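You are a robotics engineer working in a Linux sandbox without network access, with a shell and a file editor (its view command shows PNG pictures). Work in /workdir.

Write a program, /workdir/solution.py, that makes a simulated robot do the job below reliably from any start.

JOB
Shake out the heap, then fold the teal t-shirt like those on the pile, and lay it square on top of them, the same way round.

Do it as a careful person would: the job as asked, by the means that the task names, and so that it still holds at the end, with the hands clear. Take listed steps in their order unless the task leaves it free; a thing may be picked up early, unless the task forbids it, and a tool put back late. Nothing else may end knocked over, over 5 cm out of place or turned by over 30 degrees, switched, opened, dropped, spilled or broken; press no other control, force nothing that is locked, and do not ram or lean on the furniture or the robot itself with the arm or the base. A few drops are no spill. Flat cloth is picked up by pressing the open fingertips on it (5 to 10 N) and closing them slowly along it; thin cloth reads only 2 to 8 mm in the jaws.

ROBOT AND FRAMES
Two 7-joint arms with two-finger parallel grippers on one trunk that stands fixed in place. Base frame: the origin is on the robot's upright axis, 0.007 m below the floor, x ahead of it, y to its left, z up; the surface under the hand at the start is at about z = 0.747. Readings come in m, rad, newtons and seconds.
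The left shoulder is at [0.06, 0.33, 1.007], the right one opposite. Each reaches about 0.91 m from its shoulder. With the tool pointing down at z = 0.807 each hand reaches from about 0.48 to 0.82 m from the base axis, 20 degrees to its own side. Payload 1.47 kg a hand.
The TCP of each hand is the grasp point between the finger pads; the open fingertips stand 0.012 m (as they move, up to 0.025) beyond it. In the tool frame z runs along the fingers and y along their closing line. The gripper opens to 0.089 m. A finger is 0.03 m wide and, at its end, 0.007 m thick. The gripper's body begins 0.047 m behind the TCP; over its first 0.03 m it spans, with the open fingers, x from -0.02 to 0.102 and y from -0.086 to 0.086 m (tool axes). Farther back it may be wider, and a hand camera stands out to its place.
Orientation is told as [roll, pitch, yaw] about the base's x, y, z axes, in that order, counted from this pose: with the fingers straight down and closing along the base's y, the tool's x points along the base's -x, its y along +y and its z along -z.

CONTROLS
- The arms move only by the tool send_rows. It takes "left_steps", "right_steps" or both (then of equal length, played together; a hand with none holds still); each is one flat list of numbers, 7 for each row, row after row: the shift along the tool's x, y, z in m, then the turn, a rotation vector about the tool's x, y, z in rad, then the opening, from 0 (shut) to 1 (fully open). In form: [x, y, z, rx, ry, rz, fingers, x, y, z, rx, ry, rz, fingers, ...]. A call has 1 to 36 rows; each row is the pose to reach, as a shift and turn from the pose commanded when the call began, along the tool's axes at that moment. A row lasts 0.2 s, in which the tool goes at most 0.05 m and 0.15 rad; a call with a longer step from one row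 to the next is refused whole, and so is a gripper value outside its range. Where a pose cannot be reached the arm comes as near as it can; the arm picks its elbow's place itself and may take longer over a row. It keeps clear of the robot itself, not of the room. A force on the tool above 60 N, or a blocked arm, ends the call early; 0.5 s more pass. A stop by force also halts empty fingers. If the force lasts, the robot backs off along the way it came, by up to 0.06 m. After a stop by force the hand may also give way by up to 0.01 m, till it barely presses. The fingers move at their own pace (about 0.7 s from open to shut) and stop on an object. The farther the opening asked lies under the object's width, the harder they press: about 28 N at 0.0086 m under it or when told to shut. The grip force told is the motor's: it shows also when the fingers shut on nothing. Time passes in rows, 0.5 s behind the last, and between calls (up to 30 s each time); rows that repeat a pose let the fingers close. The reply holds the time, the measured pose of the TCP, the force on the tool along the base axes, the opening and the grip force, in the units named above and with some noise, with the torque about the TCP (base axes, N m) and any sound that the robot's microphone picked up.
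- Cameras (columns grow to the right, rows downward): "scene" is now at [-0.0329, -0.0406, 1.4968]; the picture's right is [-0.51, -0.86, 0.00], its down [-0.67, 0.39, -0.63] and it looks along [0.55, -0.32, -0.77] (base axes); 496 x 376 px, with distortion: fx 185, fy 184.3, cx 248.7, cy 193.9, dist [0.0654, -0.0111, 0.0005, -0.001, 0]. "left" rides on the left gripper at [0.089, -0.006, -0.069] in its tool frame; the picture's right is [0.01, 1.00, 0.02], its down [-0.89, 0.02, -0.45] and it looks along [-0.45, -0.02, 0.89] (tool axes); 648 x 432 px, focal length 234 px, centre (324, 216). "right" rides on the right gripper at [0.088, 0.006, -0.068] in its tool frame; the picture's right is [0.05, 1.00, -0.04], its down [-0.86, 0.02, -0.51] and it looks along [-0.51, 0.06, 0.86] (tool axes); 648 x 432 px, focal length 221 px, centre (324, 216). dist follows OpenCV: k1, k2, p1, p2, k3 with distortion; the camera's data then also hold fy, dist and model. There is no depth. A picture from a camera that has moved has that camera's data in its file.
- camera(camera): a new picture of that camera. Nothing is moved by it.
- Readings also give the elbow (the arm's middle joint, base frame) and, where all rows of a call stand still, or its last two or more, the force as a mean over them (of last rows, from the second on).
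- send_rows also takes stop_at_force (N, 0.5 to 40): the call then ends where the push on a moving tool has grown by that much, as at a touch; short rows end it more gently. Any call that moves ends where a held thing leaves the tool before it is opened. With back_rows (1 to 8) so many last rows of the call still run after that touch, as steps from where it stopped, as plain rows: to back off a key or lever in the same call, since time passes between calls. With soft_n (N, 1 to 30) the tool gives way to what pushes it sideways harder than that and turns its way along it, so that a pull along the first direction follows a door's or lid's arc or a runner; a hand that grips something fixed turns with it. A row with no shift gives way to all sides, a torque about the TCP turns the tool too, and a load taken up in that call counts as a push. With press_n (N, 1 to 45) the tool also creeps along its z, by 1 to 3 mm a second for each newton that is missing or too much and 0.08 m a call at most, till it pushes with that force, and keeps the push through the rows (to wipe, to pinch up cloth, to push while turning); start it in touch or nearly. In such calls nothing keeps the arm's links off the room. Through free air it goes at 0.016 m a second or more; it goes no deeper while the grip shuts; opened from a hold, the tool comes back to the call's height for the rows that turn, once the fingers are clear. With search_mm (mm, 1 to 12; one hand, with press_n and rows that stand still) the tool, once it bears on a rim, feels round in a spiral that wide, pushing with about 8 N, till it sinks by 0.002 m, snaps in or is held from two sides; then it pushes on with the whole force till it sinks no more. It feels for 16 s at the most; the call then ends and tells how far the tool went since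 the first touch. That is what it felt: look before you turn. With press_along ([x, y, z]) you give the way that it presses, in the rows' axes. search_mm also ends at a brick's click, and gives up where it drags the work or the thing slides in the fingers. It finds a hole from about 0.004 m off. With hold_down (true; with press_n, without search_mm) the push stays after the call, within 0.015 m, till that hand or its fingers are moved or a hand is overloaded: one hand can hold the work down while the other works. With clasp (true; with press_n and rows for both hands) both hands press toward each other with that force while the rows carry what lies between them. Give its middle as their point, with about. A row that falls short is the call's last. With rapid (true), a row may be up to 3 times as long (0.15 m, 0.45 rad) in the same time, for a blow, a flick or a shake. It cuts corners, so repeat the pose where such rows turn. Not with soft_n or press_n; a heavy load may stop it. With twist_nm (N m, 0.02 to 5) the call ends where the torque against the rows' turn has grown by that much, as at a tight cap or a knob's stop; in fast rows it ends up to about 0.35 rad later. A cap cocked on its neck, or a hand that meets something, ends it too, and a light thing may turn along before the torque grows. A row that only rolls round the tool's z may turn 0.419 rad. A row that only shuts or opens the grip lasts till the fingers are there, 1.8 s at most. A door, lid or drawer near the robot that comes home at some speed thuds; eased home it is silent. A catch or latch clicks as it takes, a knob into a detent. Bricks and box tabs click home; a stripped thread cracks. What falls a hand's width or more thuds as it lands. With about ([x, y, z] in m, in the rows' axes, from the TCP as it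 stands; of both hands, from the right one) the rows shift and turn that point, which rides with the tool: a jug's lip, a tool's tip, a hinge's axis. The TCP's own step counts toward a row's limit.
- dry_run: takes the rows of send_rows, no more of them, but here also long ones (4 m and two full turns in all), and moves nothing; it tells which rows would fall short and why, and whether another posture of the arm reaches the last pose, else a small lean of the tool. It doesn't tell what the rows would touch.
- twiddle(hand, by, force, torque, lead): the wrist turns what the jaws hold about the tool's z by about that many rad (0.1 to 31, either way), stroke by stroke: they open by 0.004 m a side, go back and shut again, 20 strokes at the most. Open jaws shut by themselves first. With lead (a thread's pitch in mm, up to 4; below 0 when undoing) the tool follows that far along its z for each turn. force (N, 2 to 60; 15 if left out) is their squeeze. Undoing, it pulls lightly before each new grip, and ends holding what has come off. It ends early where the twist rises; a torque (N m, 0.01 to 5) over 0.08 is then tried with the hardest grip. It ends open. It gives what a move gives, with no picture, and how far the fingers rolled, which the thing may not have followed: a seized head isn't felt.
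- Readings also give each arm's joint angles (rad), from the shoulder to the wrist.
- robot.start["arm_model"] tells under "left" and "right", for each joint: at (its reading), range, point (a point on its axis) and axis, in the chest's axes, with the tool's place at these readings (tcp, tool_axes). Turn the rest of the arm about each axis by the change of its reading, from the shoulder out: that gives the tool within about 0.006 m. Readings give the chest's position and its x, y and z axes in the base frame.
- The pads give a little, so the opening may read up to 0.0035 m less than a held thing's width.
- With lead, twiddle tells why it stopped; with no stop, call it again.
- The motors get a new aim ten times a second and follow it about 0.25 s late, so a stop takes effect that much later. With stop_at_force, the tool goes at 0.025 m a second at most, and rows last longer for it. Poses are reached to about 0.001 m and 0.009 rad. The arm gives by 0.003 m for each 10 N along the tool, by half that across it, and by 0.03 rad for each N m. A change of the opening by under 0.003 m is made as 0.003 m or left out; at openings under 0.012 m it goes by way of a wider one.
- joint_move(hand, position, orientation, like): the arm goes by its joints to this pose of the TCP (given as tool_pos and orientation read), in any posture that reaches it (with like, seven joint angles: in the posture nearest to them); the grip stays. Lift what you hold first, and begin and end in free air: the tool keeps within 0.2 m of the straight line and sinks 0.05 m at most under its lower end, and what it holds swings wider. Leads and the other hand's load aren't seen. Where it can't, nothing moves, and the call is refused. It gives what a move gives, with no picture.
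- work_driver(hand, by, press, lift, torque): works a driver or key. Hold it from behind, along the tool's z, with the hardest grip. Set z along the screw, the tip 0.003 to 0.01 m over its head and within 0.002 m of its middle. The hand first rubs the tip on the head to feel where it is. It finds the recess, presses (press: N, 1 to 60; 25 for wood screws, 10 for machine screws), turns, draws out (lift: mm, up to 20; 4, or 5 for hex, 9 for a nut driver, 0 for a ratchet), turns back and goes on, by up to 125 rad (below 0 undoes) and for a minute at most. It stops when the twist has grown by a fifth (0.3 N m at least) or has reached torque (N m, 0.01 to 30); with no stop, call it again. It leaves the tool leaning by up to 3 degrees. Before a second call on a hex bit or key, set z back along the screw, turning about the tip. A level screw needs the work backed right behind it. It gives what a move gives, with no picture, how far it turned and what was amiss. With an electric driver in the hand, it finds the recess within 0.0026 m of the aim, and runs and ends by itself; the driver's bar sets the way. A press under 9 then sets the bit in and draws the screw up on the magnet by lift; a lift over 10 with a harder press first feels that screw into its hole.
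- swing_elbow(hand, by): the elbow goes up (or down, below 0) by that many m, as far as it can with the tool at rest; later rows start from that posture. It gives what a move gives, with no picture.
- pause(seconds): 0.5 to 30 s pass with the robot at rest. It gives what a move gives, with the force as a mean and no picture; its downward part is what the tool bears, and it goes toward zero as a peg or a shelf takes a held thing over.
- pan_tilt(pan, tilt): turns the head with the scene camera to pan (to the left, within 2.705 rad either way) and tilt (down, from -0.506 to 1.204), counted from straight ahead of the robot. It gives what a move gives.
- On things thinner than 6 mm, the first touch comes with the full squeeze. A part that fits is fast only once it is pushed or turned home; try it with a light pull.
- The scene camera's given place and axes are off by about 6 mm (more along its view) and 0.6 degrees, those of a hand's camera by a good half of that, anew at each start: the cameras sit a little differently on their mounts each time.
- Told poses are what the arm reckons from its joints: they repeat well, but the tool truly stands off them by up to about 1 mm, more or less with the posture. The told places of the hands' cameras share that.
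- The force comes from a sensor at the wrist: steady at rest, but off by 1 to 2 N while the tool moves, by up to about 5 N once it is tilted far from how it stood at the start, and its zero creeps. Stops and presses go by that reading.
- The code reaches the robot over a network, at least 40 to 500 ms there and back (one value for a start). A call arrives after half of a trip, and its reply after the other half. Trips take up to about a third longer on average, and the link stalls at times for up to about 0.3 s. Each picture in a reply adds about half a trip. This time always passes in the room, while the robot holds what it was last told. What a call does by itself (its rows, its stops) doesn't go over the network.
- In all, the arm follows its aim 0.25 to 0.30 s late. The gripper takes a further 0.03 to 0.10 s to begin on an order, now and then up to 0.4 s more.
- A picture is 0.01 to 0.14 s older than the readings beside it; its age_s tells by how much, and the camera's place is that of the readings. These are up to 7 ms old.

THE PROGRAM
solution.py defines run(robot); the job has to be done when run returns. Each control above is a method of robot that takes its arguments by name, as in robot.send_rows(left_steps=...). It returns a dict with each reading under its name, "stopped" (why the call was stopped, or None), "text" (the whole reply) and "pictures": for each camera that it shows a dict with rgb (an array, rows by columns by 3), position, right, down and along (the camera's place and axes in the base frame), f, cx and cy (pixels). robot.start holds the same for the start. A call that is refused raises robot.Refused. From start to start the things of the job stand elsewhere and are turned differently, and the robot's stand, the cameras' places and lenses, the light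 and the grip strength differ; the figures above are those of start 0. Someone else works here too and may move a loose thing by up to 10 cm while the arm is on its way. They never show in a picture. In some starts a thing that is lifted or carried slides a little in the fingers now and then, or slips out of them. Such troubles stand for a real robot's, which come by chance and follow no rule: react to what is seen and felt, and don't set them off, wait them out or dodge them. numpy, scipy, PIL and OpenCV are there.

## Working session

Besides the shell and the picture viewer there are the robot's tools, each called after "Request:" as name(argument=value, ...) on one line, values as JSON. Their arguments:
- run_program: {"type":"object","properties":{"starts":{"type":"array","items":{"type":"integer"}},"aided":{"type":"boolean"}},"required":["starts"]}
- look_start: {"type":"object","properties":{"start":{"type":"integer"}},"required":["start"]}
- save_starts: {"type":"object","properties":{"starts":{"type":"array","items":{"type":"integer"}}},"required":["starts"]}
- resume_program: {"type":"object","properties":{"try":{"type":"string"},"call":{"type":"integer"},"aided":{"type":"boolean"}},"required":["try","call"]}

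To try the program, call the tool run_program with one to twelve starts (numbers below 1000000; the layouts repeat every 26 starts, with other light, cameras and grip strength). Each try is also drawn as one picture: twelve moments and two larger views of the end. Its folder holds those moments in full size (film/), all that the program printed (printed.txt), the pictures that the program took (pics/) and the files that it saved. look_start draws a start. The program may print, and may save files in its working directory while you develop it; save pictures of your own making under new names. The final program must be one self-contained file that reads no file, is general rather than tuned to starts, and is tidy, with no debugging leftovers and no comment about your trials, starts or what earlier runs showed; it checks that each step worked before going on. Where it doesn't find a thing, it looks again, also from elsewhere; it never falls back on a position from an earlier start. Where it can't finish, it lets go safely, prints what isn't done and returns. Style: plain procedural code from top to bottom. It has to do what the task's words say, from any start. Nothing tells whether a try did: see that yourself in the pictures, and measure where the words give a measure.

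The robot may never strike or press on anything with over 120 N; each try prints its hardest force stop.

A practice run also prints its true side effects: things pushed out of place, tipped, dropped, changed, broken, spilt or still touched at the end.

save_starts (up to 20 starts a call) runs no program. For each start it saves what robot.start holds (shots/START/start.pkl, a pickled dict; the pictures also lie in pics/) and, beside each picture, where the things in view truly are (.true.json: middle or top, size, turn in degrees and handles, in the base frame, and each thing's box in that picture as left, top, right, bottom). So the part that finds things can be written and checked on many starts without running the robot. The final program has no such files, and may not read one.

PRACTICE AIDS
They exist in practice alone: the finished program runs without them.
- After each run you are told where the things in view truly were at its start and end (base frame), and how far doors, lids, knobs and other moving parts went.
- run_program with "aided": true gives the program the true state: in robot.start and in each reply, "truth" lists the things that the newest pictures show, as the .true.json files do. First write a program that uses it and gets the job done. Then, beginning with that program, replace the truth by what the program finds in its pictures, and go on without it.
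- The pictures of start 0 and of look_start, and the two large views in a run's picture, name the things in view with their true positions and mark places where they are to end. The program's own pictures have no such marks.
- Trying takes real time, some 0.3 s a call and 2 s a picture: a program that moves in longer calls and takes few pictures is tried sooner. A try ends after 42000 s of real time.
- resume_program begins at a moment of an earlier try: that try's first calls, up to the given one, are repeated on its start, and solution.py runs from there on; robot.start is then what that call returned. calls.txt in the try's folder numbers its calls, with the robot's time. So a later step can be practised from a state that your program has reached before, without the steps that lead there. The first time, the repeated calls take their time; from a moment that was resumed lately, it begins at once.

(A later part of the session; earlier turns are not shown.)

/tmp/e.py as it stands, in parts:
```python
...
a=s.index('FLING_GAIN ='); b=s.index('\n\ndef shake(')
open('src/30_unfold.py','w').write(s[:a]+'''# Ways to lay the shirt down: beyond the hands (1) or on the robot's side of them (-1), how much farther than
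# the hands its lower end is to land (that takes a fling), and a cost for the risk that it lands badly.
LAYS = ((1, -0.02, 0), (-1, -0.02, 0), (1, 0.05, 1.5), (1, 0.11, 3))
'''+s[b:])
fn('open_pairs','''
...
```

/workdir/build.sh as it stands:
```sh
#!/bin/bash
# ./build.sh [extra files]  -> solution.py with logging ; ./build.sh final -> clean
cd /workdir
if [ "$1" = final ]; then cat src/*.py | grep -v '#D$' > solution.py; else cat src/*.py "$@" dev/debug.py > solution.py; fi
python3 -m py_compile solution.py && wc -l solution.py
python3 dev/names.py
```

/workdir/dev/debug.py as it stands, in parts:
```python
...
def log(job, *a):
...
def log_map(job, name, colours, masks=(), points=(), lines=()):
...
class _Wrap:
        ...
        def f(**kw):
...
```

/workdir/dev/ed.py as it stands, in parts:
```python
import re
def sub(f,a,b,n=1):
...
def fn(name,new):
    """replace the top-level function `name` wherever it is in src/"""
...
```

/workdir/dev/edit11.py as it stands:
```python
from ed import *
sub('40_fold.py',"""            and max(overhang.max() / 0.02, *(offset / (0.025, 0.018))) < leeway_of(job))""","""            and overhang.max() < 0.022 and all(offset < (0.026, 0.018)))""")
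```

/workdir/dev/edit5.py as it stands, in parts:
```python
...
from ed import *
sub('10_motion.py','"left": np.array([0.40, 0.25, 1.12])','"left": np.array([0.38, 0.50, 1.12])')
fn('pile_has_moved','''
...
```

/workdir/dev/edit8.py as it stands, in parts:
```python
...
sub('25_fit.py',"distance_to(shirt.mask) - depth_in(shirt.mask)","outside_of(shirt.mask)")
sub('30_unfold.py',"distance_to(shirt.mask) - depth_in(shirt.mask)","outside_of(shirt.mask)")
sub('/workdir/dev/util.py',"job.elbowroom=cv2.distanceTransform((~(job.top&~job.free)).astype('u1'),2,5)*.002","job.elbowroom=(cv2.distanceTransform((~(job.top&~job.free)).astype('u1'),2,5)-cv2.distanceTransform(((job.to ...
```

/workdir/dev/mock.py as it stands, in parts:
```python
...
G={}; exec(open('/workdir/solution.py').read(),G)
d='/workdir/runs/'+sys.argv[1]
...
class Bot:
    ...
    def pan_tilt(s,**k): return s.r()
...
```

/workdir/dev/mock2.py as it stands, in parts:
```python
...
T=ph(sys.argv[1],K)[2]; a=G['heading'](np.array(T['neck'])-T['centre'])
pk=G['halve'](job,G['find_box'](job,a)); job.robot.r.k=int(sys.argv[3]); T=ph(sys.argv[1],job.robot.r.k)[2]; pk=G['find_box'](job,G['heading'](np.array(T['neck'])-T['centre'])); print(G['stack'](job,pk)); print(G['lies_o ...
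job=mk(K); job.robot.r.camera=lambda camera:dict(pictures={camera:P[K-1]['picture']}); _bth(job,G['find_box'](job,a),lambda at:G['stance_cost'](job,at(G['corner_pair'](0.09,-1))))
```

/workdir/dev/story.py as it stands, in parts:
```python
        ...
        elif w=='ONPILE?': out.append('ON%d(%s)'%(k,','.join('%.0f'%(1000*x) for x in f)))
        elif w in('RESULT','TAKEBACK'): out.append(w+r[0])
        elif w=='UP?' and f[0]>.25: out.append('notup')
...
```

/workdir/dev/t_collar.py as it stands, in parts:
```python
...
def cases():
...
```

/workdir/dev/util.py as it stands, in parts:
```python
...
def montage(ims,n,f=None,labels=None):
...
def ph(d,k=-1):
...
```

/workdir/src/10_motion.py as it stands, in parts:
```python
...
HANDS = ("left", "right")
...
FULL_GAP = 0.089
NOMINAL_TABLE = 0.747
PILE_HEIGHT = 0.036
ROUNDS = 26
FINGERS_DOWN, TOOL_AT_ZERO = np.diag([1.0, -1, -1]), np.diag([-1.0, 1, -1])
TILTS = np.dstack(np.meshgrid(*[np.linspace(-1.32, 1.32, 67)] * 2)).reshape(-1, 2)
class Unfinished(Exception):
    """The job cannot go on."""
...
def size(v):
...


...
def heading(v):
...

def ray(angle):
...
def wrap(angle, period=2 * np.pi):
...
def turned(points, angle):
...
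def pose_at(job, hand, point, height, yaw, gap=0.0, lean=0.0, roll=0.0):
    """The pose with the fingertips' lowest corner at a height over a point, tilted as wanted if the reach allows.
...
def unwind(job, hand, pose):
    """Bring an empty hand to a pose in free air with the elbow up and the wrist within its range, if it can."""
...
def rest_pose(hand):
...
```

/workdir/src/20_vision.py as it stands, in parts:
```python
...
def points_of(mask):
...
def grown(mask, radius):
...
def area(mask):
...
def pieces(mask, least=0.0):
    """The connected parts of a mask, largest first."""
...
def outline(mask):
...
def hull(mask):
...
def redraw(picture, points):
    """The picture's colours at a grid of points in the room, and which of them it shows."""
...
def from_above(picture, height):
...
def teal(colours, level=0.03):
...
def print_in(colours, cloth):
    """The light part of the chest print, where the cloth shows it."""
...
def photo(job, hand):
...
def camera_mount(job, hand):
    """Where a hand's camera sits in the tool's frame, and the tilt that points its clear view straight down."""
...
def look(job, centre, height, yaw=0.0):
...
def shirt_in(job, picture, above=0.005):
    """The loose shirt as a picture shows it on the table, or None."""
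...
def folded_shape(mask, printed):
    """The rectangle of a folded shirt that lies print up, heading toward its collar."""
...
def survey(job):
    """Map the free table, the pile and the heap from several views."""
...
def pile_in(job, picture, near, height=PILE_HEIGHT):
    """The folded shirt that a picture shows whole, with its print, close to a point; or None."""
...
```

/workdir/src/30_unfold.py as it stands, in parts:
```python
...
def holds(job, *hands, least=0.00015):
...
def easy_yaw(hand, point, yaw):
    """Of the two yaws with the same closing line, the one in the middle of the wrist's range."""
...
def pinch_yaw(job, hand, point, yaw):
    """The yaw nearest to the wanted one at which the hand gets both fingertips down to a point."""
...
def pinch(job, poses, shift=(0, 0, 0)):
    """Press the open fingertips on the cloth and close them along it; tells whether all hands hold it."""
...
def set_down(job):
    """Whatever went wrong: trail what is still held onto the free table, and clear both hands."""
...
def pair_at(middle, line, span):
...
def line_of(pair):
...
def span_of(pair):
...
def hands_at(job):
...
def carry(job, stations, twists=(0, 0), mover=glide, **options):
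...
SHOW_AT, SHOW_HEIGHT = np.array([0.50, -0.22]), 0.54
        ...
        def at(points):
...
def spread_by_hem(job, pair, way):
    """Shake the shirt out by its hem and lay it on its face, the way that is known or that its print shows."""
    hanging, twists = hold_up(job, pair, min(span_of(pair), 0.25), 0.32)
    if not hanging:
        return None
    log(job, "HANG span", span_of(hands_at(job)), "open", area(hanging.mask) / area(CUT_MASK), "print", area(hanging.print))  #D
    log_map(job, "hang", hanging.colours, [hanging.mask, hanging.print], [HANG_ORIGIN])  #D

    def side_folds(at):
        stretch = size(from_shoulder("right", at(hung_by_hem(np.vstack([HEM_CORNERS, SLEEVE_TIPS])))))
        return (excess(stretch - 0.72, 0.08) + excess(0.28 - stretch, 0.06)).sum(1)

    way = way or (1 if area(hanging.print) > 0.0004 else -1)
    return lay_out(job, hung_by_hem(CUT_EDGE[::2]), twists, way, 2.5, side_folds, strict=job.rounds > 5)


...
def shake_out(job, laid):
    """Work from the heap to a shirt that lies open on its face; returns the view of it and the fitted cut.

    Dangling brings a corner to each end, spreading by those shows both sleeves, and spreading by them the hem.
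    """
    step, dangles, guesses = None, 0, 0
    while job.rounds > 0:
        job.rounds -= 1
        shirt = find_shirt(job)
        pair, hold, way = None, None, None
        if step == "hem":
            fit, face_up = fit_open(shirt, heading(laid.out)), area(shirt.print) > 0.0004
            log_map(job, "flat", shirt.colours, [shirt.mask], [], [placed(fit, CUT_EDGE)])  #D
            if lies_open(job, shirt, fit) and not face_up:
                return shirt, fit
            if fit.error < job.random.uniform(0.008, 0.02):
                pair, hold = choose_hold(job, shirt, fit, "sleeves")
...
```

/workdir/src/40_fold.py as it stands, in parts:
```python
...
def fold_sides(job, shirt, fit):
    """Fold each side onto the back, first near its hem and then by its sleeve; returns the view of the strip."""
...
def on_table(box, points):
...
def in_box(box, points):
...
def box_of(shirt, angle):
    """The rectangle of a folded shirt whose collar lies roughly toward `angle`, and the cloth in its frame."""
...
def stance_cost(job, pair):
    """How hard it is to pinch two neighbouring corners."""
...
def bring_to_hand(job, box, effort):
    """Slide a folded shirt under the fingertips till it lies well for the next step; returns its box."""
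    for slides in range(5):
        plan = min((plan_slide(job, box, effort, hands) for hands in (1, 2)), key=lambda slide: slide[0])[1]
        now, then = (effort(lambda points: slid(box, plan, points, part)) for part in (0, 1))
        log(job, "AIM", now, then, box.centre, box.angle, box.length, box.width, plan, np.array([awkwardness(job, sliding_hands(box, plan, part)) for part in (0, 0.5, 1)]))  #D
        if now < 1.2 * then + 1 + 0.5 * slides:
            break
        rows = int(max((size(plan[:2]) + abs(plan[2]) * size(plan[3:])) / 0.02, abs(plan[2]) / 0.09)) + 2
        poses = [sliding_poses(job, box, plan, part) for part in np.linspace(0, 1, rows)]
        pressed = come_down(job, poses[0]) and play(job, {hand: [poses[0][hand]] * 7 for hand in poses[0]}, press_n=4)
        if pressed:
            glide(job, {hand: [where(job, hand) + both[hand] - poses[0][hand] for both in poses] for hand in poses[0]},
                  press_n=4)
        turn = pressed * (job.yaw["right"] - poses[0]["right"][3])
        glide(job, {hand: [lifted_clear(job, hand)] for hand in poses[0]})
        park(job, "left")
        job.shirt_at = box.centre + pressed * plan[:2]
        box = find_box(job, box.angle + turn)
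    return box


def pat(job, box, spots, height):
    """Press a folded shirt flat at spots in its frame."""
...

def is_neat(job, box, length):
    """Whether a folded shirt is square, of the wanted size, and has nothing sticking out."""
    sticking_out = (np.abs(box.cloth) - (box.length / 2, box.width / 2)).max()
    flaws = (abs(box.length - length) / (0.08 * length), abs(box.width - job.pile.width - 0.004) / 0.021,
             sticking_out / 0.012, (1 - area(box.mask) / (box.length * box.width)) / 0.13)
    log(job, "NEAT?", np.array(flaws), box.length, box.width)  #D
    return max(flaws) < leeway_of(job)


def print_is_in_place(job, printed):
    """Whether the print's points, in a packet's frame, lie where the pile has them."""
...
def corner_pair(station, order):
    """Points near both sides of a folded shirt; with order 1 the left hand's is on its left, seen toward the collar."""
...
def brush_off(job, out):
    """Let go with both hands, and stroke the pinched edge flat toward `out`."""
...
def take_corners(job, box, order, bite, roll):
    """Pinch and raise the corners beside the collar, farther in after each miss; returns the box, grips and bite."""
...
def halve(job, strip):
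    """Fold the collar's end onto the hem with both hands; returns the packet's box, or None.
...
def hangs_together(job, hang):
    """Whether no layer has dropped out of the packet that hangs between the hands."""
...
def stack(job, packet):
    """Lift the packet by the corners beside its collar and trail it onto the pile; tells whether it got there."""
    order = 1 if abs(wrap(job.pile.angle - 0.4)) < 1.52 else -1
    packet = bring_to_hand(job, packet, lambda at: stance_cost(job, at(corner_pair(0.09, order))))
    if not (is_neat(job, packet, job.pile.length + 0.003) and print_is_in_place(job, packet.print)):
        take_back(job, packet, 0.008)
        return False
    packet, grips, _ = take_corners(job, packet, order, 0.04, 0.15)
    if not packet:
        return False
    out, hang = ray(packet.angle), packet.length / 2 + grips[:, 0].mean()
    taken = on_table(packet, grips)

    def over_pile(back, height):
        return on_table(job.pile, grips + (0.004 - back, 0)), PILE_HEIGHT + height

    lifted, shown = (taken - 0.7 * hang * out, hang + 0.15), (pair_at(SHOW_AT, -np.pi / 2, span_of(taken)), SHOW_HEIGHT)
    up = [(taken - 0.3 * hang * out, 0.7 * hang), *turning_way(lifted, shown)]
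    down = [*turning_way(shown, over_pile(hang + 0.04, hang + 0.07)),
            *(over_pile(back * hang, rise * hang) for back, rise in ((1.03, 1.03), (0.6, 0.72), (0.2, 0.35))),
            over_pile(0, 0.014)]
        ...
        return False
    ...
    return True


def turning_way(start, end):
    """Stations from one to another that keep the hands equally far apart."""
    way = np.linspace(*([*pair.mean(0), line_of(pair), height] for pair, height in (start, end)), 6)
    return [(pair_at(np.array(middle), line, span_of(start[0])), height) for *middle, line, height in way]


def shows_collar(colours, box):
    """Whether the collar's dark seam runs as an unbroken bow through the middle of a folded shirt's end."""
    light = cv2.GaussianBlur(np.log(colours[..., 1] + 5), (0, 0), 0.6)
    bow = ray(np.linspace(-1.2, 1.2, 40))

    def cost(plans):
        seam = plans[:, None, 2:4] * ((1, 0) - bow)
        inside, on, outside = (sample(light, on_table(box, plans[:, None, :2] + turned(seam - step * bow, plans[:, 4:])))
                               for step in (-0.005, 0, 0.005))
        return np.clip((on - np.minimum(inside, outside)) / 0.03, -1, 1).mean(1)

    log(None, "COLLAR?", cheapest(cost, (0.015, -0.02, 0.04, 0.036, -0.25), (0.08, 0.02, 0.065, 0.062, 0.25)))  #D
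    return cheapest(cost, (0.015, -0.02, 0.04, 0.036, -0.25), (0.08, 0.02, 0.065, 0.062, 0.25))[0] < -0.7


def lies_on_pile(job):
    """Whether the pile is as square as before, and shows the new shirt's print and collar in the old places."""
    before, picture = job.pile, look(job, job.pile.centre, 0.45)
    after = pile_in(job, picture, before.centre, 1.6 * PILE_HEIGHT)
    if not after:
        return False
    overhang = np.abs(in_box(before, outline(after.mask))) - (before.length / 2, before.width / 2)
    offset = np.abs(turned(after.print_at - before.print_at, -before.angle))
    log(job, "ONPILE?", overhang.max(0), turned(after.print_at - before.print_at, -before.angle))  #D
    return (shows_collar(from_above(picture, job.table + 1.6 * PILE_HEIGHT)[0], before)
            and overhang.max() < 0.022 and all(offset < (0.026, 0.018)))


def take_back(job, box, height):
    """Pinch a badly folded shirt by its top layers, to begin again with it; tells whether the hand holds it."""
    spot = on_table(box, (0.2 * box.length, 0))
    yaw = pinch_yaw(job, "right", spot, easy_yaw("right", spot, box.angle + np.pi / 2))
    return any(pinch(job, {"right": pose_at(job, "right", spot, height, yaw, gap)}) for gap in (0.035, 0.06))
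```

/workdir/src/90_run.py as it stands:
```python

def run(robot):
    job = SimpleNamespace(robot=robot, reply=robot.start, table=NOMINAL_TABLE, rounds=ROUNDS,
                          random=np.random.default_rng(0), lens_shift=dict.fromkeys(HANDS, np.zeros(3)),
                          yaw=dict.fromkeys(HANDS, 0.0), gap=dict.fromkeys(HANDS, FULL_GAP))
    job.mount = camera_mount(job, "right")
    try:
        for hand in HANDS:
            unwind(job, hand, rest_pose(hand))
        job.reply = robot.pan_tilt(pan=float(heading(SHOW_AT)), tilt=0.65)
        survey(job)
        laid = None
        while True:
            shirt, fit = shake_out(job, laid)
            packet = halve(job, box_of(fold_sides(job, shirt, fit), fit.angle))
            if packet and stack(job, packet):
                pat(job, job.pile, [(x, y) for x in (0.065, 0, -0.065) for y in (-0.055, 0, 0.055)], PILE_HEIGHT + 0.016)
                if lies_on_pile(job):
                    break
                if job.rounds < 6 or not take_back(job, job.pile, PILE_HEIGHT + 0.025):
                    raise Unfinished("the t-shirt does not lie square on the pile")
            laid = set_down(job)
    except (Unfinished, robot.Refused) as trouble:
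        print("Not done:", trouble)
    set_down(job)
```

View /workdir/view/a.png

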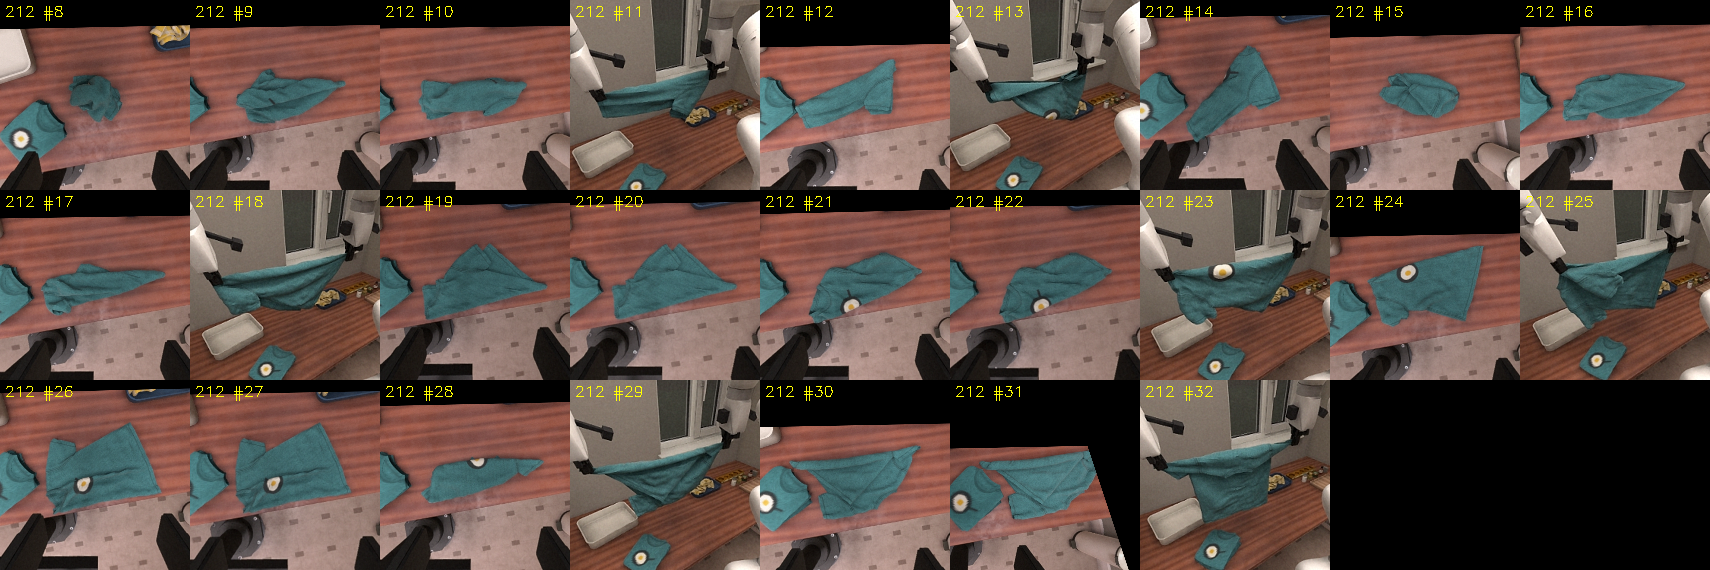

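```bash
cd /workdir && cat > dev/edit12.py <<'EOF'
from ed import *
sub('10_motion.py',"PILE_HEIGHT = 0.036\nROUNDS = 26\n","PILE_HEIGHT, FINAL_HEIGHT = 0.036, 0.058\nPATIENCE = 3000\n")
fn('leeway_of','''
def time_left(job):
    return PATIENCE - job.reply["t"]


def leeway_of(job):
    """The factor on all tolerances, which widen a little as the time runs out."""
    return np.interp(time_left(job), (400, 1800), (1.35, 1))
''')
sub('30_unfold.py',"""    while job.rounds > 0:
        job.rounds -= 1
""","""    while time_left(job) > 0:
""")
sub('30_unfold.py',"strict=job.rounds > 5","strict=True")
sub('40_fold.py',"if now < 1.2 * then + 1 + 0.5 * slides:","if now < 1.2 * then + 1.8 + 0.4 * slides:")
fn('turning_way','')
fn('stack','''
def turning_way(start, end):
    """Stations from one to another that keep the hands equally far apart."""
    way = np.linspace(*([*pair.mean(0), line_of(pair), height] for pair, height in (start, end)), 6)
    return [(pair_at(np.array(middle), line, span_of(start[0])), height) for *middle, line, height in way]


def print_miss(job, packet):
    """How far from its place over the pile, in the pile's frame, the left camera sees the held packet's print."""
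    colours, seen = from_above(photo(job, "left"), job.table + FINAL_HEIGHT)
    seen &= grown(job.pile.mask, 0.04)
    cloth = teal(colours) & seen
    prints = pieces(print_in(colours, hull(cloth) & seen), 0.0005) if cloth.any() else []
    log_map(job, "miss", colours * seen[..., None], [job.pile.mask, *prints], [on_table(job.pile, packet.print.mean(0))])  #D
    return in_box(job.pile, points_of(prints[0]).mean(0)) - packet.print.mean(0) if prints else np.zeros(2)


def trail_onto_pile(job, packet, grips, hang, station):
    """Lay the hanging packet on the pile, lower end first, and anew with a better aim while it lands off."""
    end, angle, way = on_table(job.pile, grips + (0.004, 0)), job.pile.angle, [station]
    for tries_left in (2, 1, 0):
        down = [(end - back * hang * ray(angle), PILE_HEIGHT + rise * hang)
                for back, rise in ((1.2, 1.4), (1.05, 1.03), (0.6, 0.72), (0.22, 0.38), (0.05, 0.23))]
        if not (carry(job, way[:-1] + turning_way(way[-1], down[0])) and carry(job, down[1:], step=0.03)
                and holds(job, *HANDS)):
            return False
        miss = np.clip(print_miss(job, packet), -0.035, 0.035)
        log(job, "MISS?", miss)  #D
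        if np.abs(miss).max() < 0.014 - 0.003 * tries_left or not tries_left:
            break
        turn = miss[1] / 0.17
        end = end.mean(0) + turned(end - end.mean(0), turn) - turned(miss * (0.9, 0.2), angle)
        angle, hang, way = angle + turn, hang - 0.9 * miss[0], down[-2::-1]
    return carry(job, [(end, PILE_HEIGHT + 0.014)], step=0.02)


def stack(job, packet):
    """Lift the packet by the corners beside its collar and lay it on the pile; returns its box, or None."""
    order = 1 if abs(wrap(job.pile.angle - 0.4)) < 1.52 else -1
    packet = bring_to_hand(job, packet, lambda at: stance_cost(job, at(corner_pair(0.09, order))))
    if not (is_neat(job, packet, job.pile.length + 0.003) and print_is_in_place(job, packet.print)):
        take_back(job, packet, 0.008)
        return None
    packet, grips, _ = take_corners(job, packet, order, 0.04, 0.15)
    if not packet or not len(packet.print):
        return None
    taken, out, hang = on_table(packet, grips), ray(packet.angle), packet.length / 2 + grips[:, 0].mean()
    shown = pair_at(SHOW_AT, -np.pi / 2, span_of(taken)), SHOW_HEIGHT
    up = [(taken - 0.3 * hang * out, 0.7 * hang), *turning_way((taken - 0.7 * hang * out, hang + 0.15), shown)]
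    if not (carry(job, up) and hangs_together(job, hang) and trail_onto_pile(job, packet, grips, hang, shown)):
        return None
    brush_off(job, ray(job.pile.angle))
    pat(job, job.pile, [(x, y) for x in (0.065, 0, -0.065) for y in (-0.055, 0, 0.055)], PILE_HEIGHT + 0.016)
    return packet
''')
fn('lies_on_pile','''
def lies_on_pile(job, packet):
    """Whether the pile is as square as before, and shows the packet's print and collar in their places."""
    before, picture = job.pile, look(job, job.pile.centre, 0.45)
    after = pile_in(job, picture, before.centre, FINAL_HEIGHT)
    if not after:
        return False
    overhang, sticking_out = (beyond_box(box, in_box(box, outline(after.mask))) for box in (before, after))
    shift = np.abs(in_box(before, after.print_at) - packet.print.mean(0)).max()
    log(job, "ONPILE?", np.array([overhang, sticking_out]), in_box(before, after.print_at) - packet.print.mean(0))  #D
    return (shows_collar(from_above(picture, job.table + FINAL_HEIGHT)[0], before)
            and max(overhang / 0.018, sticking_out / 0.011, shift / 0.017) < leeway_of(job))
''')
sub('40_fold.py','''def is_neat(''','''def beyond_box(box, points):
    """How far points in a box's frame stick out of it."""
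    return (np.abs(points) - (box.length / 2, box.width / 2)).max()


def is_neat(''')
sub('40_fold.py',"""    sticking_out = (np.abs(box.cloth) - (box.length / 2, box.width / 2)).max()
""","")
sub('40_fold.py',"sticking_out / 0.012, (1 -","beyond_box(box, box.cloth) / 0.012, (1 -")
open('/workdir/src/90_run.py','w').write('''

def run(robot):
    job = SimpleNamespace(robot=robot, reply=robot.start, table=NOMINAL_TABLE, random=np.random.default_rng(0),
                          lens_shift=dict.fromkeys(HANDS, np.zeros(3)), yaw=dict.fromkeys(HANDS, 0.0),
                          gap=dict.fromkeys(HANDS, FULL_GAP))
    job.mount = camera_mount(job, "right")
    try:
        for hand in HANDS:
            unwind(job, hand, rest_pose(hand))
        job.reply = robot.pan_tilt(pan=float(heading(SHOW_AT)), tilt=0.65)
        survey(job)
        laid = None
        while True:
            shirt, fit = shake_out(job, laid)
            packet = halve(job, box_of(fold_sides(job, shirt, fit), fit.angle))
            packet = packet and stack(job, packet)
            if packet and lies_on_pile(job, packet):
                break
            if packet and (time_left(job) < 300 or not take_back(job, job.pile, FINAL_HEIGHT + 0.003)):
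                raise Unfinished("the t-shirt does not lie square on the pile")
            laid = set_down(job)
    except (Unfinished, robot.Refused) as trouble:
        print("Not done:", trouble)
    set_down(job)
''')
EOF
cd dev && python3 edit12.py; cd ..; cat > dev/t_fin.py <<'EOF'
from t_collar import *
for s,job,p0,p,T in cases():
    before=job.pile; after=pile_in(job,p,before.centre,FINAL_HEIGHT)
    if not after: print(s,None); continue
    print(s,*['%.0f'%(1000*beyond_box(b,in_box(b,outline(m.mask)))) for b,m in((before,after),(after,after),(before,before))],'top %.3f'%(T['top_z']-job.table) if T else '',end=' | ')
EOF
FROM=30 python3 dev/t_fin.py
```

```text
131 28 3 1 top 0.088 | 137 25 3 2 top 0.076 | 138 15 7 1 top 0.085 | 140 32 11 1 top 0.108 | 157 29 5 2 top 0.084 | 158 22 3 2 top 0.078 | 161 12 2 2 top 0.075 | 162 13 3 2 top 0.074 | 163 22 3 2 top 0.080 | 165 12 3 1 top 0.084 | 166 14 7 2 top 0.076 | 167 None
182 9 2 2 top 0.068 | 183 7 2 2 top 0.072 | 185 30 3 2 top 0.077 | 187 13 8 1 top 0.077 | 188 19 4 2 top 0.071 | 191 26 1 1 top 0.072 | 192 14 2 2 top 0.066 | 193 12 8 2 top 0.066 | 208 5 2 2 top 0.068 | 209 20 5 2 top 0.071 | 210 16 4 2 top 0.070 | 211 6 4 1 top 0.067 | 215 22 4 1 top 0.068 | 217 8 3 1 top 0.072 | 218 19 7 2 top 0.078 | 220 20 4 2 top 0.069 | 
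```

```bash
cd /workdir && cat > dev/edit13.py <<'EOF'
from ed import *
fn('lies_on_pile','''
def lies_on_pile(job, packet):
    """Whether the pile has grown, is as square as before, and shows the packet's print and collar in their places."""
    before, picture = job.pile, look(job, job.pile.centre, 0.45)
    after = pile_in(job, picture, before.centre, FINAL_HEIGHT)
    if not after or area(after.mask) < 0.94 * area(before.mask):
        return False
    overhang = beyond_box(before, in_box(before, outline(after.mask)))
    shift = np.abs(in_box(before, after.print_at) - packet.print.mean(0)).max()
    log(job, "ONPILE?", np.array([overhang, area(after.mask) / area(before.mask)]), in_box(before, after.print_at) - packet.print.mean(0))  #D
    return (shows_collar(from_above(picture, job.table + FINAL_HEIGHT)[0], before)
            and max(overhang / 0.018, shift / 0.017) < leeway_of(job))
''')
fn('take_back','''
def take_back(job, box, height):
    """Pinch a badly folded shirt by its top layers, to begin again with it."""
    spot = on_table(box, (0.2 * box.length, 0))
    yaw = pinch_yaw(job, "right", spot, easy_yaw("right", spot, box.angle + np.pi / 2))
    for gap in (0.035, 0.06):
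        if pinch(job, {"right": pose_at(job, "right", spot, height, yaw, gap)}):
            break
''')
sub('90_run.py','''            if packet and (time_left(job) < 300 or not take_back(job, job.pile, FINAL_HEIGHT + 0.003)):
                raise Unfinished("the t-shirt does not lie square on the pile")
''','''            if packet and time_left(job) < 300:
                raise Unfinished("the t-shirt does not lie square on the pile")
            if packet:
                take_back(job, job.pile, FINAL_HEIGHT + 0.003)
''')
EOF
cd dev && python3 edit13.py; cd ..
cat > dev/variant.py <<'EOF'
PATIENCE = 480
def leeway_of(job):
    return 1.0 if time_left(job) > 200 else 1.35
_brush_off = brush_off
def brush_off(job, out):
    if size(hands_at(job).mean(0) - job.pile.centre) < 0.11:
        photo(job, "right")
    _brush_off(job, out)
EOF
cat >> dev/t_fin.py <<'EOF'
    print('A %.2f'%(area(after.mask)/area(before.mask)),end=' || ')
EOF
FROM=33 python3 dev/t_fin.py | grep -o "A [0-9.]*" | tr '\n' ' '
./build.sh dev/variant.py && sed -i "s/print(G\['lies_on_pile'\](job))/print(G['lies_on_pile'](job,pk))/" dev/mock2.py && python3 dev/mock2.py 033_start182 26 32;  grep -A22 TOGETHER /tmp/mock/log.txt | cut -c1-190 | grep -v photo
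```

```text
A 1.05 A 1.02 A 1.14 A 1.04 A 1.06 A 1.14 A 1.12 A 0.93 A 1.04 A 0.98 A 1.06 A 1.01 A 1.11 A 0.99 A 1.08 A 1.13 1583 solution.py
namespace(mask=array([[False, False, False, ..., False, False, False],
       [False, False, False, ..., False, False, False],
       [False, False, False, ..., False, False, False],
       ...,
       [False, False, False, ..., False, False, False],
       [False, False, False, ..., False, False, False],
       [False, False, False, ..., False, False, False]], shape=(800, 500)), centre=array([ 0.461, -0.206]), angle=np.float64(-0.1962613539455611), length=np.float64(0.21151364768370645), width=np.float64(0.18199344978104523), cloth=array([[ 0.058, -0.092],
       [ 0.06 , -0.092],
       [ 0.062, -0.091],
       ...,
       [-0.086,  0.089],
       [-0.084,  0.09 ],
       [-0.082,  0.09 ]], shape=(9135, 2)), print=array([[-0.056, -0.011],
       [-0.054, -0.011],
       [-0.052, -0.01 ],
       ...,
       [-0.041,  0.049],
       [-0.039,  0.049],
       [-0.037,  0.05 ]], shape=(641, 2)))
True
[26 0/1] TOGETHER? 0.04464542927452675 0.03822 0.002852
[27 0/1]  mv l [ 0.289  0.143  1.037 -1.754 -0.053 -0.286] F[0.0, 0.0, 0.0] g3.0:0 r [ 0.264  0.007  1.036 -1.754  0.019  0.103] F[0.0, 0.0, 0.0] g3.0:0  !! None ['']
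[28 0/1]  mv l [ 0.473  0.117  0.849 -1.754 -0.053 -0.286] F[0.0, 0.0, 0.0] g3.0:0 r [ 0.448 -0.02   0.847 -1.754  0.019  0.103] F[0.0, 0.0, 0.0] g3.0:0  !! None ['']
[29 0/1] MISS? [-0.008 -0.007]
[30 0/1]  mv l [ 0.481  0.116  0.826 -1.754 -0.053 -0.286] F[0.0, 0.0, 0.0] g3.0:0 r [ 0.456 -0.021  0.824 -1.754  0.019  0.103] F[0.0, 0.0, 0.0] g3.0:0  !! None ['']
[32 0/1]  mv l [ 0.55   0.106  0.896 -1.754 -0.053 -0.286] F[0.0, 0.0, 0.0] g30.0:0 r [ 0.525 -0.031  0.894 -1.754  0.019  0.103] F[0.0, 0.0, 0.0] g30.0:0  !! None ['']
[33 0/1]  mv l [ 0.38   0.5    1.12   0.488  0.    -0.   ] F[0.0, 0.0, 0.0] g89.0:0  !! None ['']
[34 0/1]  mv r [ 0.466 -0.008  0.825  1.429  0.     0.   ] F[0.0, 0.0, 0.0] g30.0:0  !! None ['']
[35 0/1]  mv r [0.409 0.056 0.85  1.429 0.    0.   ] F[0.0, 0.0, 0.0] g30.0:0  !! None ['']
[36 0/1]  mv r [0.353 0.12  0.875 1.429 0.    0.   ] F[0.0, 0.0, 0.0] g30.0:0  !! None ['']
[37 0/1]  mv r [ 0.345  0.056  1.106 -0.     0.326  0.   ] F[0.0, 0.0, 0.0] g89.0:0  !! None ['']
[38 0/1]  mv r [ 0.345  0.056  1.106  0.     0.326 -0.   ] F[0.0, 0.0, 0.0] g89.0:0 {'joint': 1} !! None ['']
[39 0/1] PILE [0.404 0.052] -0.10732098058669948 0.21900154622757778 0.18373106201793069 print [0.358 0.076]
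[39 0/1] ONPILE? [0.009 1.049] [-0.008 -0.007]
[0 0/2] COLLAR? (np.float32(-0.99509317), array([0.035, 0.002, 0.051, 0.049, 0.084]))
[40 0/2]  mv r [ 0.42  -0.5    1.15  -0.441  0.    -0.   ] F[0.0, 0.0, 0.0] g89.0:0  !! None ['']
[41 0/2]  mv r [ 0.42  -0.5    1.15  -0.441  0.     0.   ] F[0.0, 0.0, 0.0] g89.0:0 {'joint': 1} !! None ['']
[1 0/2]  mv r [ 0.407 -0.309  1.106  0.     0.326  0.   ] F[0.0, 0.0, 0.0] g89.0:0  !! None ['']
[2 0/2]  mv r [ 0.407 -0.309  1.106  0.     0.326 -0.   ] F[0.0, 0.0, 0.0] g89.0:0 {'joint': 1} !! None ['']
```

```bash
cd /workdir && cat > dev/edit14.py <<'EOF'
from ed import *
sub('40_fold.py',"if not after or area(after.mask) < 0.94 * area(before.mask):","if not after:")
sub('40_fold.py',"Whether the pile has grown, is as square","Whether the pile is as square")
sub('/workdir/dev/story.py',"        elif w in('RESULT'","        elif w=='MISS?': out.append('m%d(%s)'%(k,','.join('%.0f'%(1000*x) for x in f)))\n        elif w=='COLLAR?': out.append('c%.2f'%-f[1])\n        elif w in('RESULT'")
sub('/workdir/dev/mock2.py',"print(G['stack'](job,pk));","print(bool(G['stack'](job,pk)));")
EOF
cd dev && python3 edit14.py; cd ..; ./build.sh dev/variant.py && python3 dev/mock2.py 033_start182 26 32 && cp -r src old/src_035
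```

```text
1583 solution.py
True
True
```

Request:
run_program(starts=[234,235,236,237,239,240,241,242,243,244,245,246], aided=true)

```text
start 234: the program ran to its end; ended at 624 s after 189 calls; force stops 0; side effects: none; picture: runs/035_start234/film.png
truly, at the start (base frame, m): teal t-shirt middle [0.484, -0.367, 0.778], its own corners (two of the hem, then the upper outer ends) [[0.507, -0.301, 0.759], [0.437, -0.35, 0.761], [0.484, -0.356, 0.748], [0.517, -0.287, 0.748]], the middle of its top edge [0.487, -0.34, 0.758], 18% lying open; folded teal t-shirt middle [0.411, 0.052, 0.777]; folded teal t-shirt middle [0.418, 0.058, 0.757]
truly, at the end (base frame, m): teal t-shirt middle [0.498, -0.436, 0.762], its own corners (two of the hem, then the upper outer ends) [[0.51, -0.204, 0.749], [0.448, -0.32, 0.75], [0.541, -0.522, 0.748], [0.544, -0.34, 0.78]], the middle of its top edge [0.516, -0.591, 0.76], 35% lying open
Not done: the t-shirt is not folded: it would not come to lie neatly

start 235: the program ran to its end; ended at 524 s after 171 calls; force stops 0; side effects: none; picture: runs/035_start235/film.png
truly, at the start (base frame, m): teal t-shirt middle [0.458, -0.329, 0.783], its own corners (two of the hem, then the upper outer ends) [[0.451, -0.254, 0.749], [0.445, -0.296, 0.749], [0.455, -0.374, 0.749], [0.514, -0.23, 0.749]], the middle of its top edge [0.512, -0.347, 0.749], 20% lying open; folded teal t-shirt middle [0.511, 0.082, 0.778]; folded teal t-shirt middle [0.509, 0.09, 0.758]; white basket middle [0.793, 0.06, 0.778], turned -106.0 degrees
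truly, at the end (base frame, m): teal t-shirt middle [0.48, -0.326, 0.754], its own corners (two of the hem, then the upper outer ends) [[0.521, -0.054, 0.767], [0.704, -0.255, 0.755], [0.517, -0.543, 0.753], [0.552, -0.38, 0.761]], the middle of its top edge [0.318, -0.459, 0.762], 67% lying open
Not done: the t-shirt is not folded: it would not come to lie neatly

start 236: the program ran to its end; ended at 421 s after 148 calls; force stops 0; side effects: none; picture: runs/035_start236/film.png
truly, at the start (base frame, m): teal t-shirt middle [0.561, -0.277, 0.763], its own corners (two of the hem, then the upper outer ends) [[0.611, -0.294, 0.736], [0.56, -0.287, 0.775], [0.63, -0.228, 0.736], [0.541, -0.358, 0.736]], the middle of its top edge [0.541, -0.251, 0.737], 19% lying open; folded teal t-shirt middle [0.492, 0.071, 0.765]; folded teal t-shirt middle [0.498, 0.077, 0.745]; white basket middle [0.776, 0.144, 0.765], turned -80.0 degrees
truly, at the end (base frame, m): teal t-shirt middle [0.519, 0.072, 0.785], its own corners (two of the hem, then the upper outer ends) [[0.618, 0.065, 0.781], [0.617, 0.032, 0.787], [0.498, 0.097, 0.792], [0.503, 0.141, 0.782]], the middle of its top edge [0.628, 0.086, 0.786], 25% lying open
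Not done: the t-shirt does not lie square on the pile

start 237: the program ran to its end; ended at 496 s after 162 calls; force stops 0; side effects: none; picture: runs/035_start237/film.png
truly, at the start (base frame, m): teal t-shirt middle [0.587, -0.277, 0.763], its own corners (two of the hem, then the upper outer ends) [[0.635, -0.3, 0.734], [0.605, -0.3, 0.744], [0.662, -0.2, 0.734], [0.564, -0.356, 0.734]], the middle of its top edge [0.558, -0.182, 0.742], 19% lying open; folded teal t-shirt middle [0.562, -0.043, 0.763]; folded teal t-shirt middle [0.564, -0.035, 0.743]
truly, at the end (base frame, m): teal t-shirt middle [0.562, -0.042, 0.785], its own corners (two of the hem, then the upper outer ends) [[0.65, 0.023, 0.788], [0.656, -0.035, 0.775], [0.573, -0.05, 0.776], [0.493, -0.07, 0.781]], the middle of its top edge [0.639, 0.036, 0.796], 25% lying open
Not done: the t-shirt does not lie square on the pile

start 239: the program ran to its end; ended at 463 s after 164 calls; force stops 0; side effects: none; picture: runs/035_start239/film.png
truly, at the start (base frame, m): teal t-shirt middle [0.57, -0.367, 0.771], its own corners (two of the hem, then the upper outer ends) [[0.598, -0.459, 0.746], [0.633, -0.392, 0.746], [0.67, -0.307, 0.746], [0.526, -0.439, 0.746]], the middle of its top edge [0.581, -0.284, 0.747], 20% lying open; folded teal t-shirt middle [0.432, 0.012, 0.775]; folded teal t-shirt middle [0.436, 0.02, 0.755]
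truly, at the end (base frame, m): teal t-shirt middle [0.428, 0.008, 0.796], its own corners (two of the hem, then the upper outer ends) [[0.53, 0.063, 0.805], [0.533, 0.0, 0.792], [0.46, 0.011, 0.796], [0.363, 0.011, 0.793]], the middle of its top edge [0.522, 0.045, 0.802], 28% lying open

start 240: the program ran to its end; ended at 510 s after 151 calls; force stops 0; side effects: none; picture: runs/035_start240/film.png
truly, at the start (base frame, m): teal t-shirt middle [0.467, -0.402, 0.775], its own corners (two of the hem, then the upper outer ends) [[0.447, -0.47, 0.748], [0.498, -0.446, 0.749], [0.586, -0.387, 0.749], [0.399, -0.471, 0.748]], the middle of its top edge [0.494, -0.358, 0.748], 22% lying open; folded teal t-shirt middle [0.496, -0.008, 0.777]; folded teal t-shirt middle [0.501, -0.001, 0.757]
truly, at the end (base frame, m): teal t-shirt middle [0.494, -0.296, 0.756], its own corners (two of the hem, then the upper outer ends) [[0.424, -0.436, 0.763], [0.532, -0.394, 0.749], [0.678, -0.326, 0.748], [0.312, -0.13, 0.761]], the middle of its top edge [0.554, -0.145, 0.749], 66% lying open
Not done: the t-shirt is not folded: it would not come to lie neatly

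start 241: the program ran to its end; ended at 529 s after 187 calls; force stops 0; side effects: none; picture: runs/035_start241/film.png
truly, at the start (base frame, m): teal t-shirt middle [0.478, -0.383, 0.782], its own corners (two of the hem, then the upper outer ends) [[0.477, -0.428, 0.75], [0.487, -0.395, 0.75], [0.573, -0.35, 0.749], [0.435, -0.462, 0.749]], the middle of its top edge [0.482, -0.342, 0.75], 18% lying open; folded teal t-shirt middle [0.432, -0.035, 0.778]; folded teal t-shirt middle [0.44, -0.033, 0.758]
truly, at the end (base frame, m): teal t-shirt middle [0.444, -0.041, 0.799], its own corners (two of the hem, then the upper outer ends) [[0.534, -0.084, 0.805], [0.51, -0.126, 0.791], [0.463, -0.005, 0.806], [0.426, 0.035, 0.796]], the middle of its top edge [0.545, -0.098, 0.804], 27% lying open
Not done: the t-shirt does not lie square on the pile

start 242: the program ran to its end; ended at 449 s after 150 calls; force stops 0; side effects: none; picture: runs/035_start242/film.png
truly, at the start (base frame, m): teal t-shirt middle [0.513, -0.286, 0.763], its own corners (two of the hem, then the upper outer ends) [[0.467, -0.309, 0.733], [0.514, -0.278, 0.746], [0.437, -0.356, 0.732], [0.595, -0.217, 0.732]], the middle of its top edge [0.531, -0.381, 0.733], 21% lying open; folded teal t-shirt middle [0.449, -0.048, 0.761]; folded teal t-shirt middle [0.454, -0.041, 0.741]; white basket middle [0.731, 0.144, 0.761], turned -81.0 degrees
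truly, at the end (base frame, m): teal t-shirt middle [0.443, -0.048, 0.782], its own corners (two of the hem, then the upper outer ends) [[0.545, -0.043, 0.784], [0.541, -0.131, 0.776], [0.44, -0.103, 0.774], [0.404, -0.056, 0.774]], the middle of its top edge [0.557, -0.029, 0.776], 27% lying open
Not done: the t-shirt does not lie square on the pile

start 243: the program ran to its end; ended at 517 s after 167 calls; force stops 0; side effects: none; picture: runs/035_start243/film.png
truly, at the start (base frame, m): teal t-shirt middle [0.408, -0.383, 0.769], its own corners (two of the hem, then the upper outer ends) [[0.447, -0.421, 0.738], [0.404, -0.385, 0.756], [0.506, -0.34, 0.738], [0.359, -0.435, 0.738]], the middle of its top edge [0.425, -0.281, 0.739], 19% lying open; folded teal t-shirt middle [0.426, -0.05, 0.767]; folded teal t-shirt middle [0.426, -0.042, 0.747]; white basket middle [0.774, 0.001, 0.767], turned -78.0 degrees
truly, at the end (base frame, m): teal t-shirt middle [0.422, -0.055, 0.786], its own corners (two of the hem, then the upper outer ends) [[0.477, 0.038, 0.788], [0.52, -0.01, 0.792], [0.422, -0.029, 0.791], [0.348, -0.048, 0.787]], the middle of its top edge [0.486, 0.028, 0.787], 29% lying open

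start 244: the program ran to its end; ended at 489 s after 149 calls; force stops 0; side effects: none; picture: runs/035_start244/film.png
truly, at the start (base frame, m): teal t-shirt middle [0.506, -0.367, 0.777], its own corners (two of the hem, then the upper outer ends) [[0.508, -0.317, 0.746], [0.503, -0.36, 0.759], [0.414, -0.419, 0.746], [0.603, -0.326, 0.746]], the middle of its top edge [0.496, -0.477, 0.751], 22% lying open; folded teal t-shirt middle [0.424, 0.019, 0.774]; folded teal t-shirt middle [0.427, 0.027, 0.754]; white basket middle [0.742, 0.027, 0.775], turned -98.0 degrees
truly, at the end (base frame, m): teal t-shirt middle [0.397, -0.347, 0.758], its own corners (two of the hem, then the upper outer ends) [[0.285, -0.123, 0.746], [0.449, -0.211, 0.749], [0.498, -0.485, 0.755], [0.51, -0.299, 0.751]], the middle of its top edge [0.427, -0.492, 0.766], 42% lying open
Not done: the t-shirt is not folded: it would not come to lie neatly

start 245: the program ran to its end; ended at 492 s after 161 calls; force stops 0; side effects: none; picture: runs/035_start245/film.png
truly, at the start (base frame, m): teal t-shirt middle [0.484, -0.421, 0.776], its own corners (two of the hem, then the upper outer ends) [[0.463, -0.385, 0.741], [0.481, -0.385, 0.758], [0.462, -0.47, 0.74], [0.552, -0.372, 0.74]], the middle of its top edge [0.518, -0.467, 0.741], 18% lying open; folded teal t-shirt middle [0.429, -0.067, 0.769]; folded teal t-shirt middle [0.433, -0.059, 0.749]; white basket middle [0.73, -0.057, 0.769], turned -80.0 degrees
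truly, at the end (base frame, m): teal t-shirt middle [0.43, -0.526, 0.755], its own corners (two of the hem, then the upper outer ends) [[0.349, -0.512, 0.741], [0.361, -0.397, 0.741], [0.401, -0.366, 0.74], [0.501, -0.719, 0.759]], the middle of its top edge [0.494, -0.532, 0.741], 39% lying open
Not done: the t-shirt is not folded: it would not come to lie neatly

start 246: the program ran to its end; ended at 413 s after 147 calls; force stops 0; side effects: none; picture: runs/035_start246/film.png
truly, at the start (base frame, m): teal t-shirt middle [0.556, -0.262, 0.769], its own corners (two of the hem, then the upper outer ends) [[0.583, -0.281, 0.735], [0.569, -0.251, 0.735], [0.491, -0.194, 0.734], [0.523, -0.358, 0.734]], the middle of its top edge [0.474, -0.268, 0.735], 20% lying open; folded teal t-shirt middle [0.478, 0.154, 0.763]; folded teal t-shirt middle [0.47, 0.158, 0.743]
truly, at the end (base frame, m): teal t-shirt middle [0.477, 0.148, 0.783], its own corners (two of the hem, then the upper outer ends) [[0.439, 0.253, 0.782], [0.496, 0.261, 0.778], [0.535, 0.151, 0.78], [0.457, 0.105, 0.786]], the middle of its top edge [0.447, 0.256, 0.783], 29% lying open
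```

```bash
cd /workdir; python3 dev/story.py 035; cat > dev/ends.py <<'EOF'
# ends.py run... : packet before stacking, views while held, and pile-frame view at each ONPILE check (collar up)
from t_fit import *
N=int(os.environ.get('N',220)); H=0.16
def view(p,c,a,z):
    g=np.linspace(H,-H,N); X,Y=np.meshgrid(g,g,indexing='ij')
    P=c+turned(np.dstack([X,Y]),a)
    return np.ascontiguousarray(redraw(p,np.dstack([P,X*0+z]))[0].clip(0,255).astype('u1'))
def px(q,c,a): return np.rint((H-turned(np.array(q)[...,:2]-c,-a))[...,::-1]/(2*H)*N).astype('i4')
ims=[];L=[]
for d in [os.path.basename(x) for a in sys.argv[1:] for x in sorted(glob.glob('runs/'+a+'*'))]:
    ks=[];k=0;nk=0;ms=[]
    for l in open(f'runs/{d}/log.txt'):
        if ' photo ' in l: k=int(l.split(' photo ')[1].split()[0])
        if 'NEAT?' in l: nk=k;ms=[]
        if 'MISS?' in l: ms.append((k,0))
        if 'ONPILE?' in l: ks+=([(nk,1)]+ms if not os.environ.get('NOPK') else [])+[(k,0)]
    for kk,pk in ks:
        job,p,T=ph(d,kk); c,a,z=job.pile.centre,job.pile.angle,0.058
        if pk:
            sh=shirt_in(job,p,0.014); b=folded_shape(sh.mask,sh.print); c,a,z=b.centre,b.angle,0.016
        im=view(p,c,a,job.table+z)
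        cv2.polylines(im,[px(outline(job.pile.mask),job.pile.centre,job.pile.angle)],True,(255,255,0),1)
        ims.append(im);L.append(d.split('start')[1]+' #%d'%kk)
montage(ims,int(os.environ.get('C',8)),'view/a.png',L)
EOF
python3 dev/ends.py 035
```

```text
34 s8 e9 hem10 lay- open12(1.3,2.3,3.1,3.5 P) hem12 lay+ open14(2.6,2.6,3.3,3.7) s14 ends15 lay+ sleeves17 lay- hem19 lay+ open22(0.4,0.3,0.1,0.1) t t t t aim1 NEAT31(0.1,0.0,0.5,0.4) HALVE34(0.00>-0.008) aim480 aim140 aim31 aim0 NEAT38(0.8,0.8,0.2,0.5) tog41(2702)
35 s8 e9 sleeves10 lay+ sleeves13 lay- hem15 lay+ open18(0.6,0.4,0.2,0.6) t t t t aim0 NEAT28(0.1,0.3,0.8,0.3) HALVE31(0.00>0.003) aim248 aim113 aim60 aim0 NEAT35(0.6,1.5,0.3,1.2) ends36 lay+
36 s8 e9 ends10 lay+ hem13 lay- open15(0.5,0.4,0.3,0.2) t t t t aim1r NEAT23(0.0,0.5,0.5,0.2) miss HALVE27(0.06>0.082) aim14r aim0r NEAT29(0.8,0.3,0.3,0.2) tog32(418) m33(-35,1) m34(-5,1) PILE ON36(39,1120,33,-2) c0.95
37 s8 e9 ends10 lay- hem12 lay- open15(0.6,1.2,0.2,0.2) sleeves15 lay+ hem17 lay- open19(0.7,0.7,0.3,0.2) t t t t aim4r aim1r NEAT28(0.2,0.9,0.5,0.6) HALVE31(0.12>0.123) aim0 NEAT32(0.0,0.3,0.3,0.5) tog35(667) m36(-26,7) m37(-7,-3) PILE ON39(22,1018,21,-1) c0.58
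39 s8 ends9 lay- sleeves11 lay- hem13 lay+ open16(0.8,0.6,0.2,0.5) t t t t aim10 NEAT25(0.5,0.4,0.3,0.7) HALVE28(0.03>0.042) aim602 aim143 aim19 aim0 NEAT32(0.2,0.6,0.1,0.4) tog35(407) m36(-13,3) m37(-3,-0) PILE ON39(14,1096,9,-7) c0.96
40 s8 !!30 s10 e11 ends12 lay+ s14 ends15 lay- hem17 lay+ open20(1.7,2.3,1.2,2.9) sleeves20 lay+ s23 hem24 lay- open26(1.9,2.7,1.3,3.1) sleeves26 lay+ sleeves28 lay+
41 s8 ends9 lay- hem11 lay- open13(1.1,1.7,0.4,0.4) sleeves13 lay+ hem16 lay- open18(0.7,0.5,0.6,1.0) sleeves18 lay+ hem21 lay- open23(0.3,0.4,0.1,0.6) t t t t aim5r aim3r NEAT32(0.2,0.8,0.4,0.5) HALVE35(0.03>0.039) aim38 aim0r NEAT37(0.3,0.1,0.3,0.5) tog40(261) m41(-16,1) m42(-2,0) PILE ON44(36,1115,41,-5) c0.99
42 s8 e9 ends10 lay+ sleeves12 lay+ hem14 lay- open17(0.5,0.8,0.2,0.3) t t t t aim1 NEAT26(0.3,0.5,0.3,0.5) HALVE29(0.09>0.108) aim0 NEAT30(0.2,0.4,0.3,0.8) tog33(221) m34(-8,6) m35(-1,0) PILE ON37(15,1056,25,-2) c1.00
43 s8 ends9 lay- hem11 lay- open13(0.7,1.3,0.3,0.5) sleeves13 lay+ hem16 lay- open18(0.7,1.0,0.1,0.3) t t t t aim9 aim1 NEAT27(0.4,0.6,0.5,0.9) HALVE30(0.00>0.000) aim29r aim0 NEAT32(0.0,0.6,0.2,0.6) tog35(308) m36(-14,13) m37(-2,1) PILE ON39(17,1108,7,-7) c1.00
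44 s8 ends9 lay+ sleeves11 lay+ hem14 lay- open16(0.5,0.3,0.2,0.2) t t t t aim4 aim1r NEAT25(0.2,0.3,0.5,0.6) HALVE28(0.03>0.040) aim18 aim0 NEAT30(0.1,2.3,1.3,1.5) ends31 lay+
45 s8 ends9 lay- hem11 lay+ open14(0.9,0.3,0.2,1.0) sleeves14 lay- hem16 lay+ open19(0.4,0.4,0.3,1.5) sleeves19 lay- hem21 lay+ open24(0.6,0.5,0.2,1.2) t t t t aim30 aim5 aim3 NEAT36(1.6,1.0,1.4,1.4)
46 s8 f9 ends10 lay- hem12 lay- open15(0.4,0.5,0.2,0.4) t t t t aim1r NEAT25(0.3,0.4,0.3,0.1) HALVE28(0.12>0.143) aim4r aim0 NEAT30(0.2,1.1,0.4,0.6) tog33(267) m34(-15,-8) m35(-1,-1) PILE ON37(18,1134,12,-2) c1.00
```

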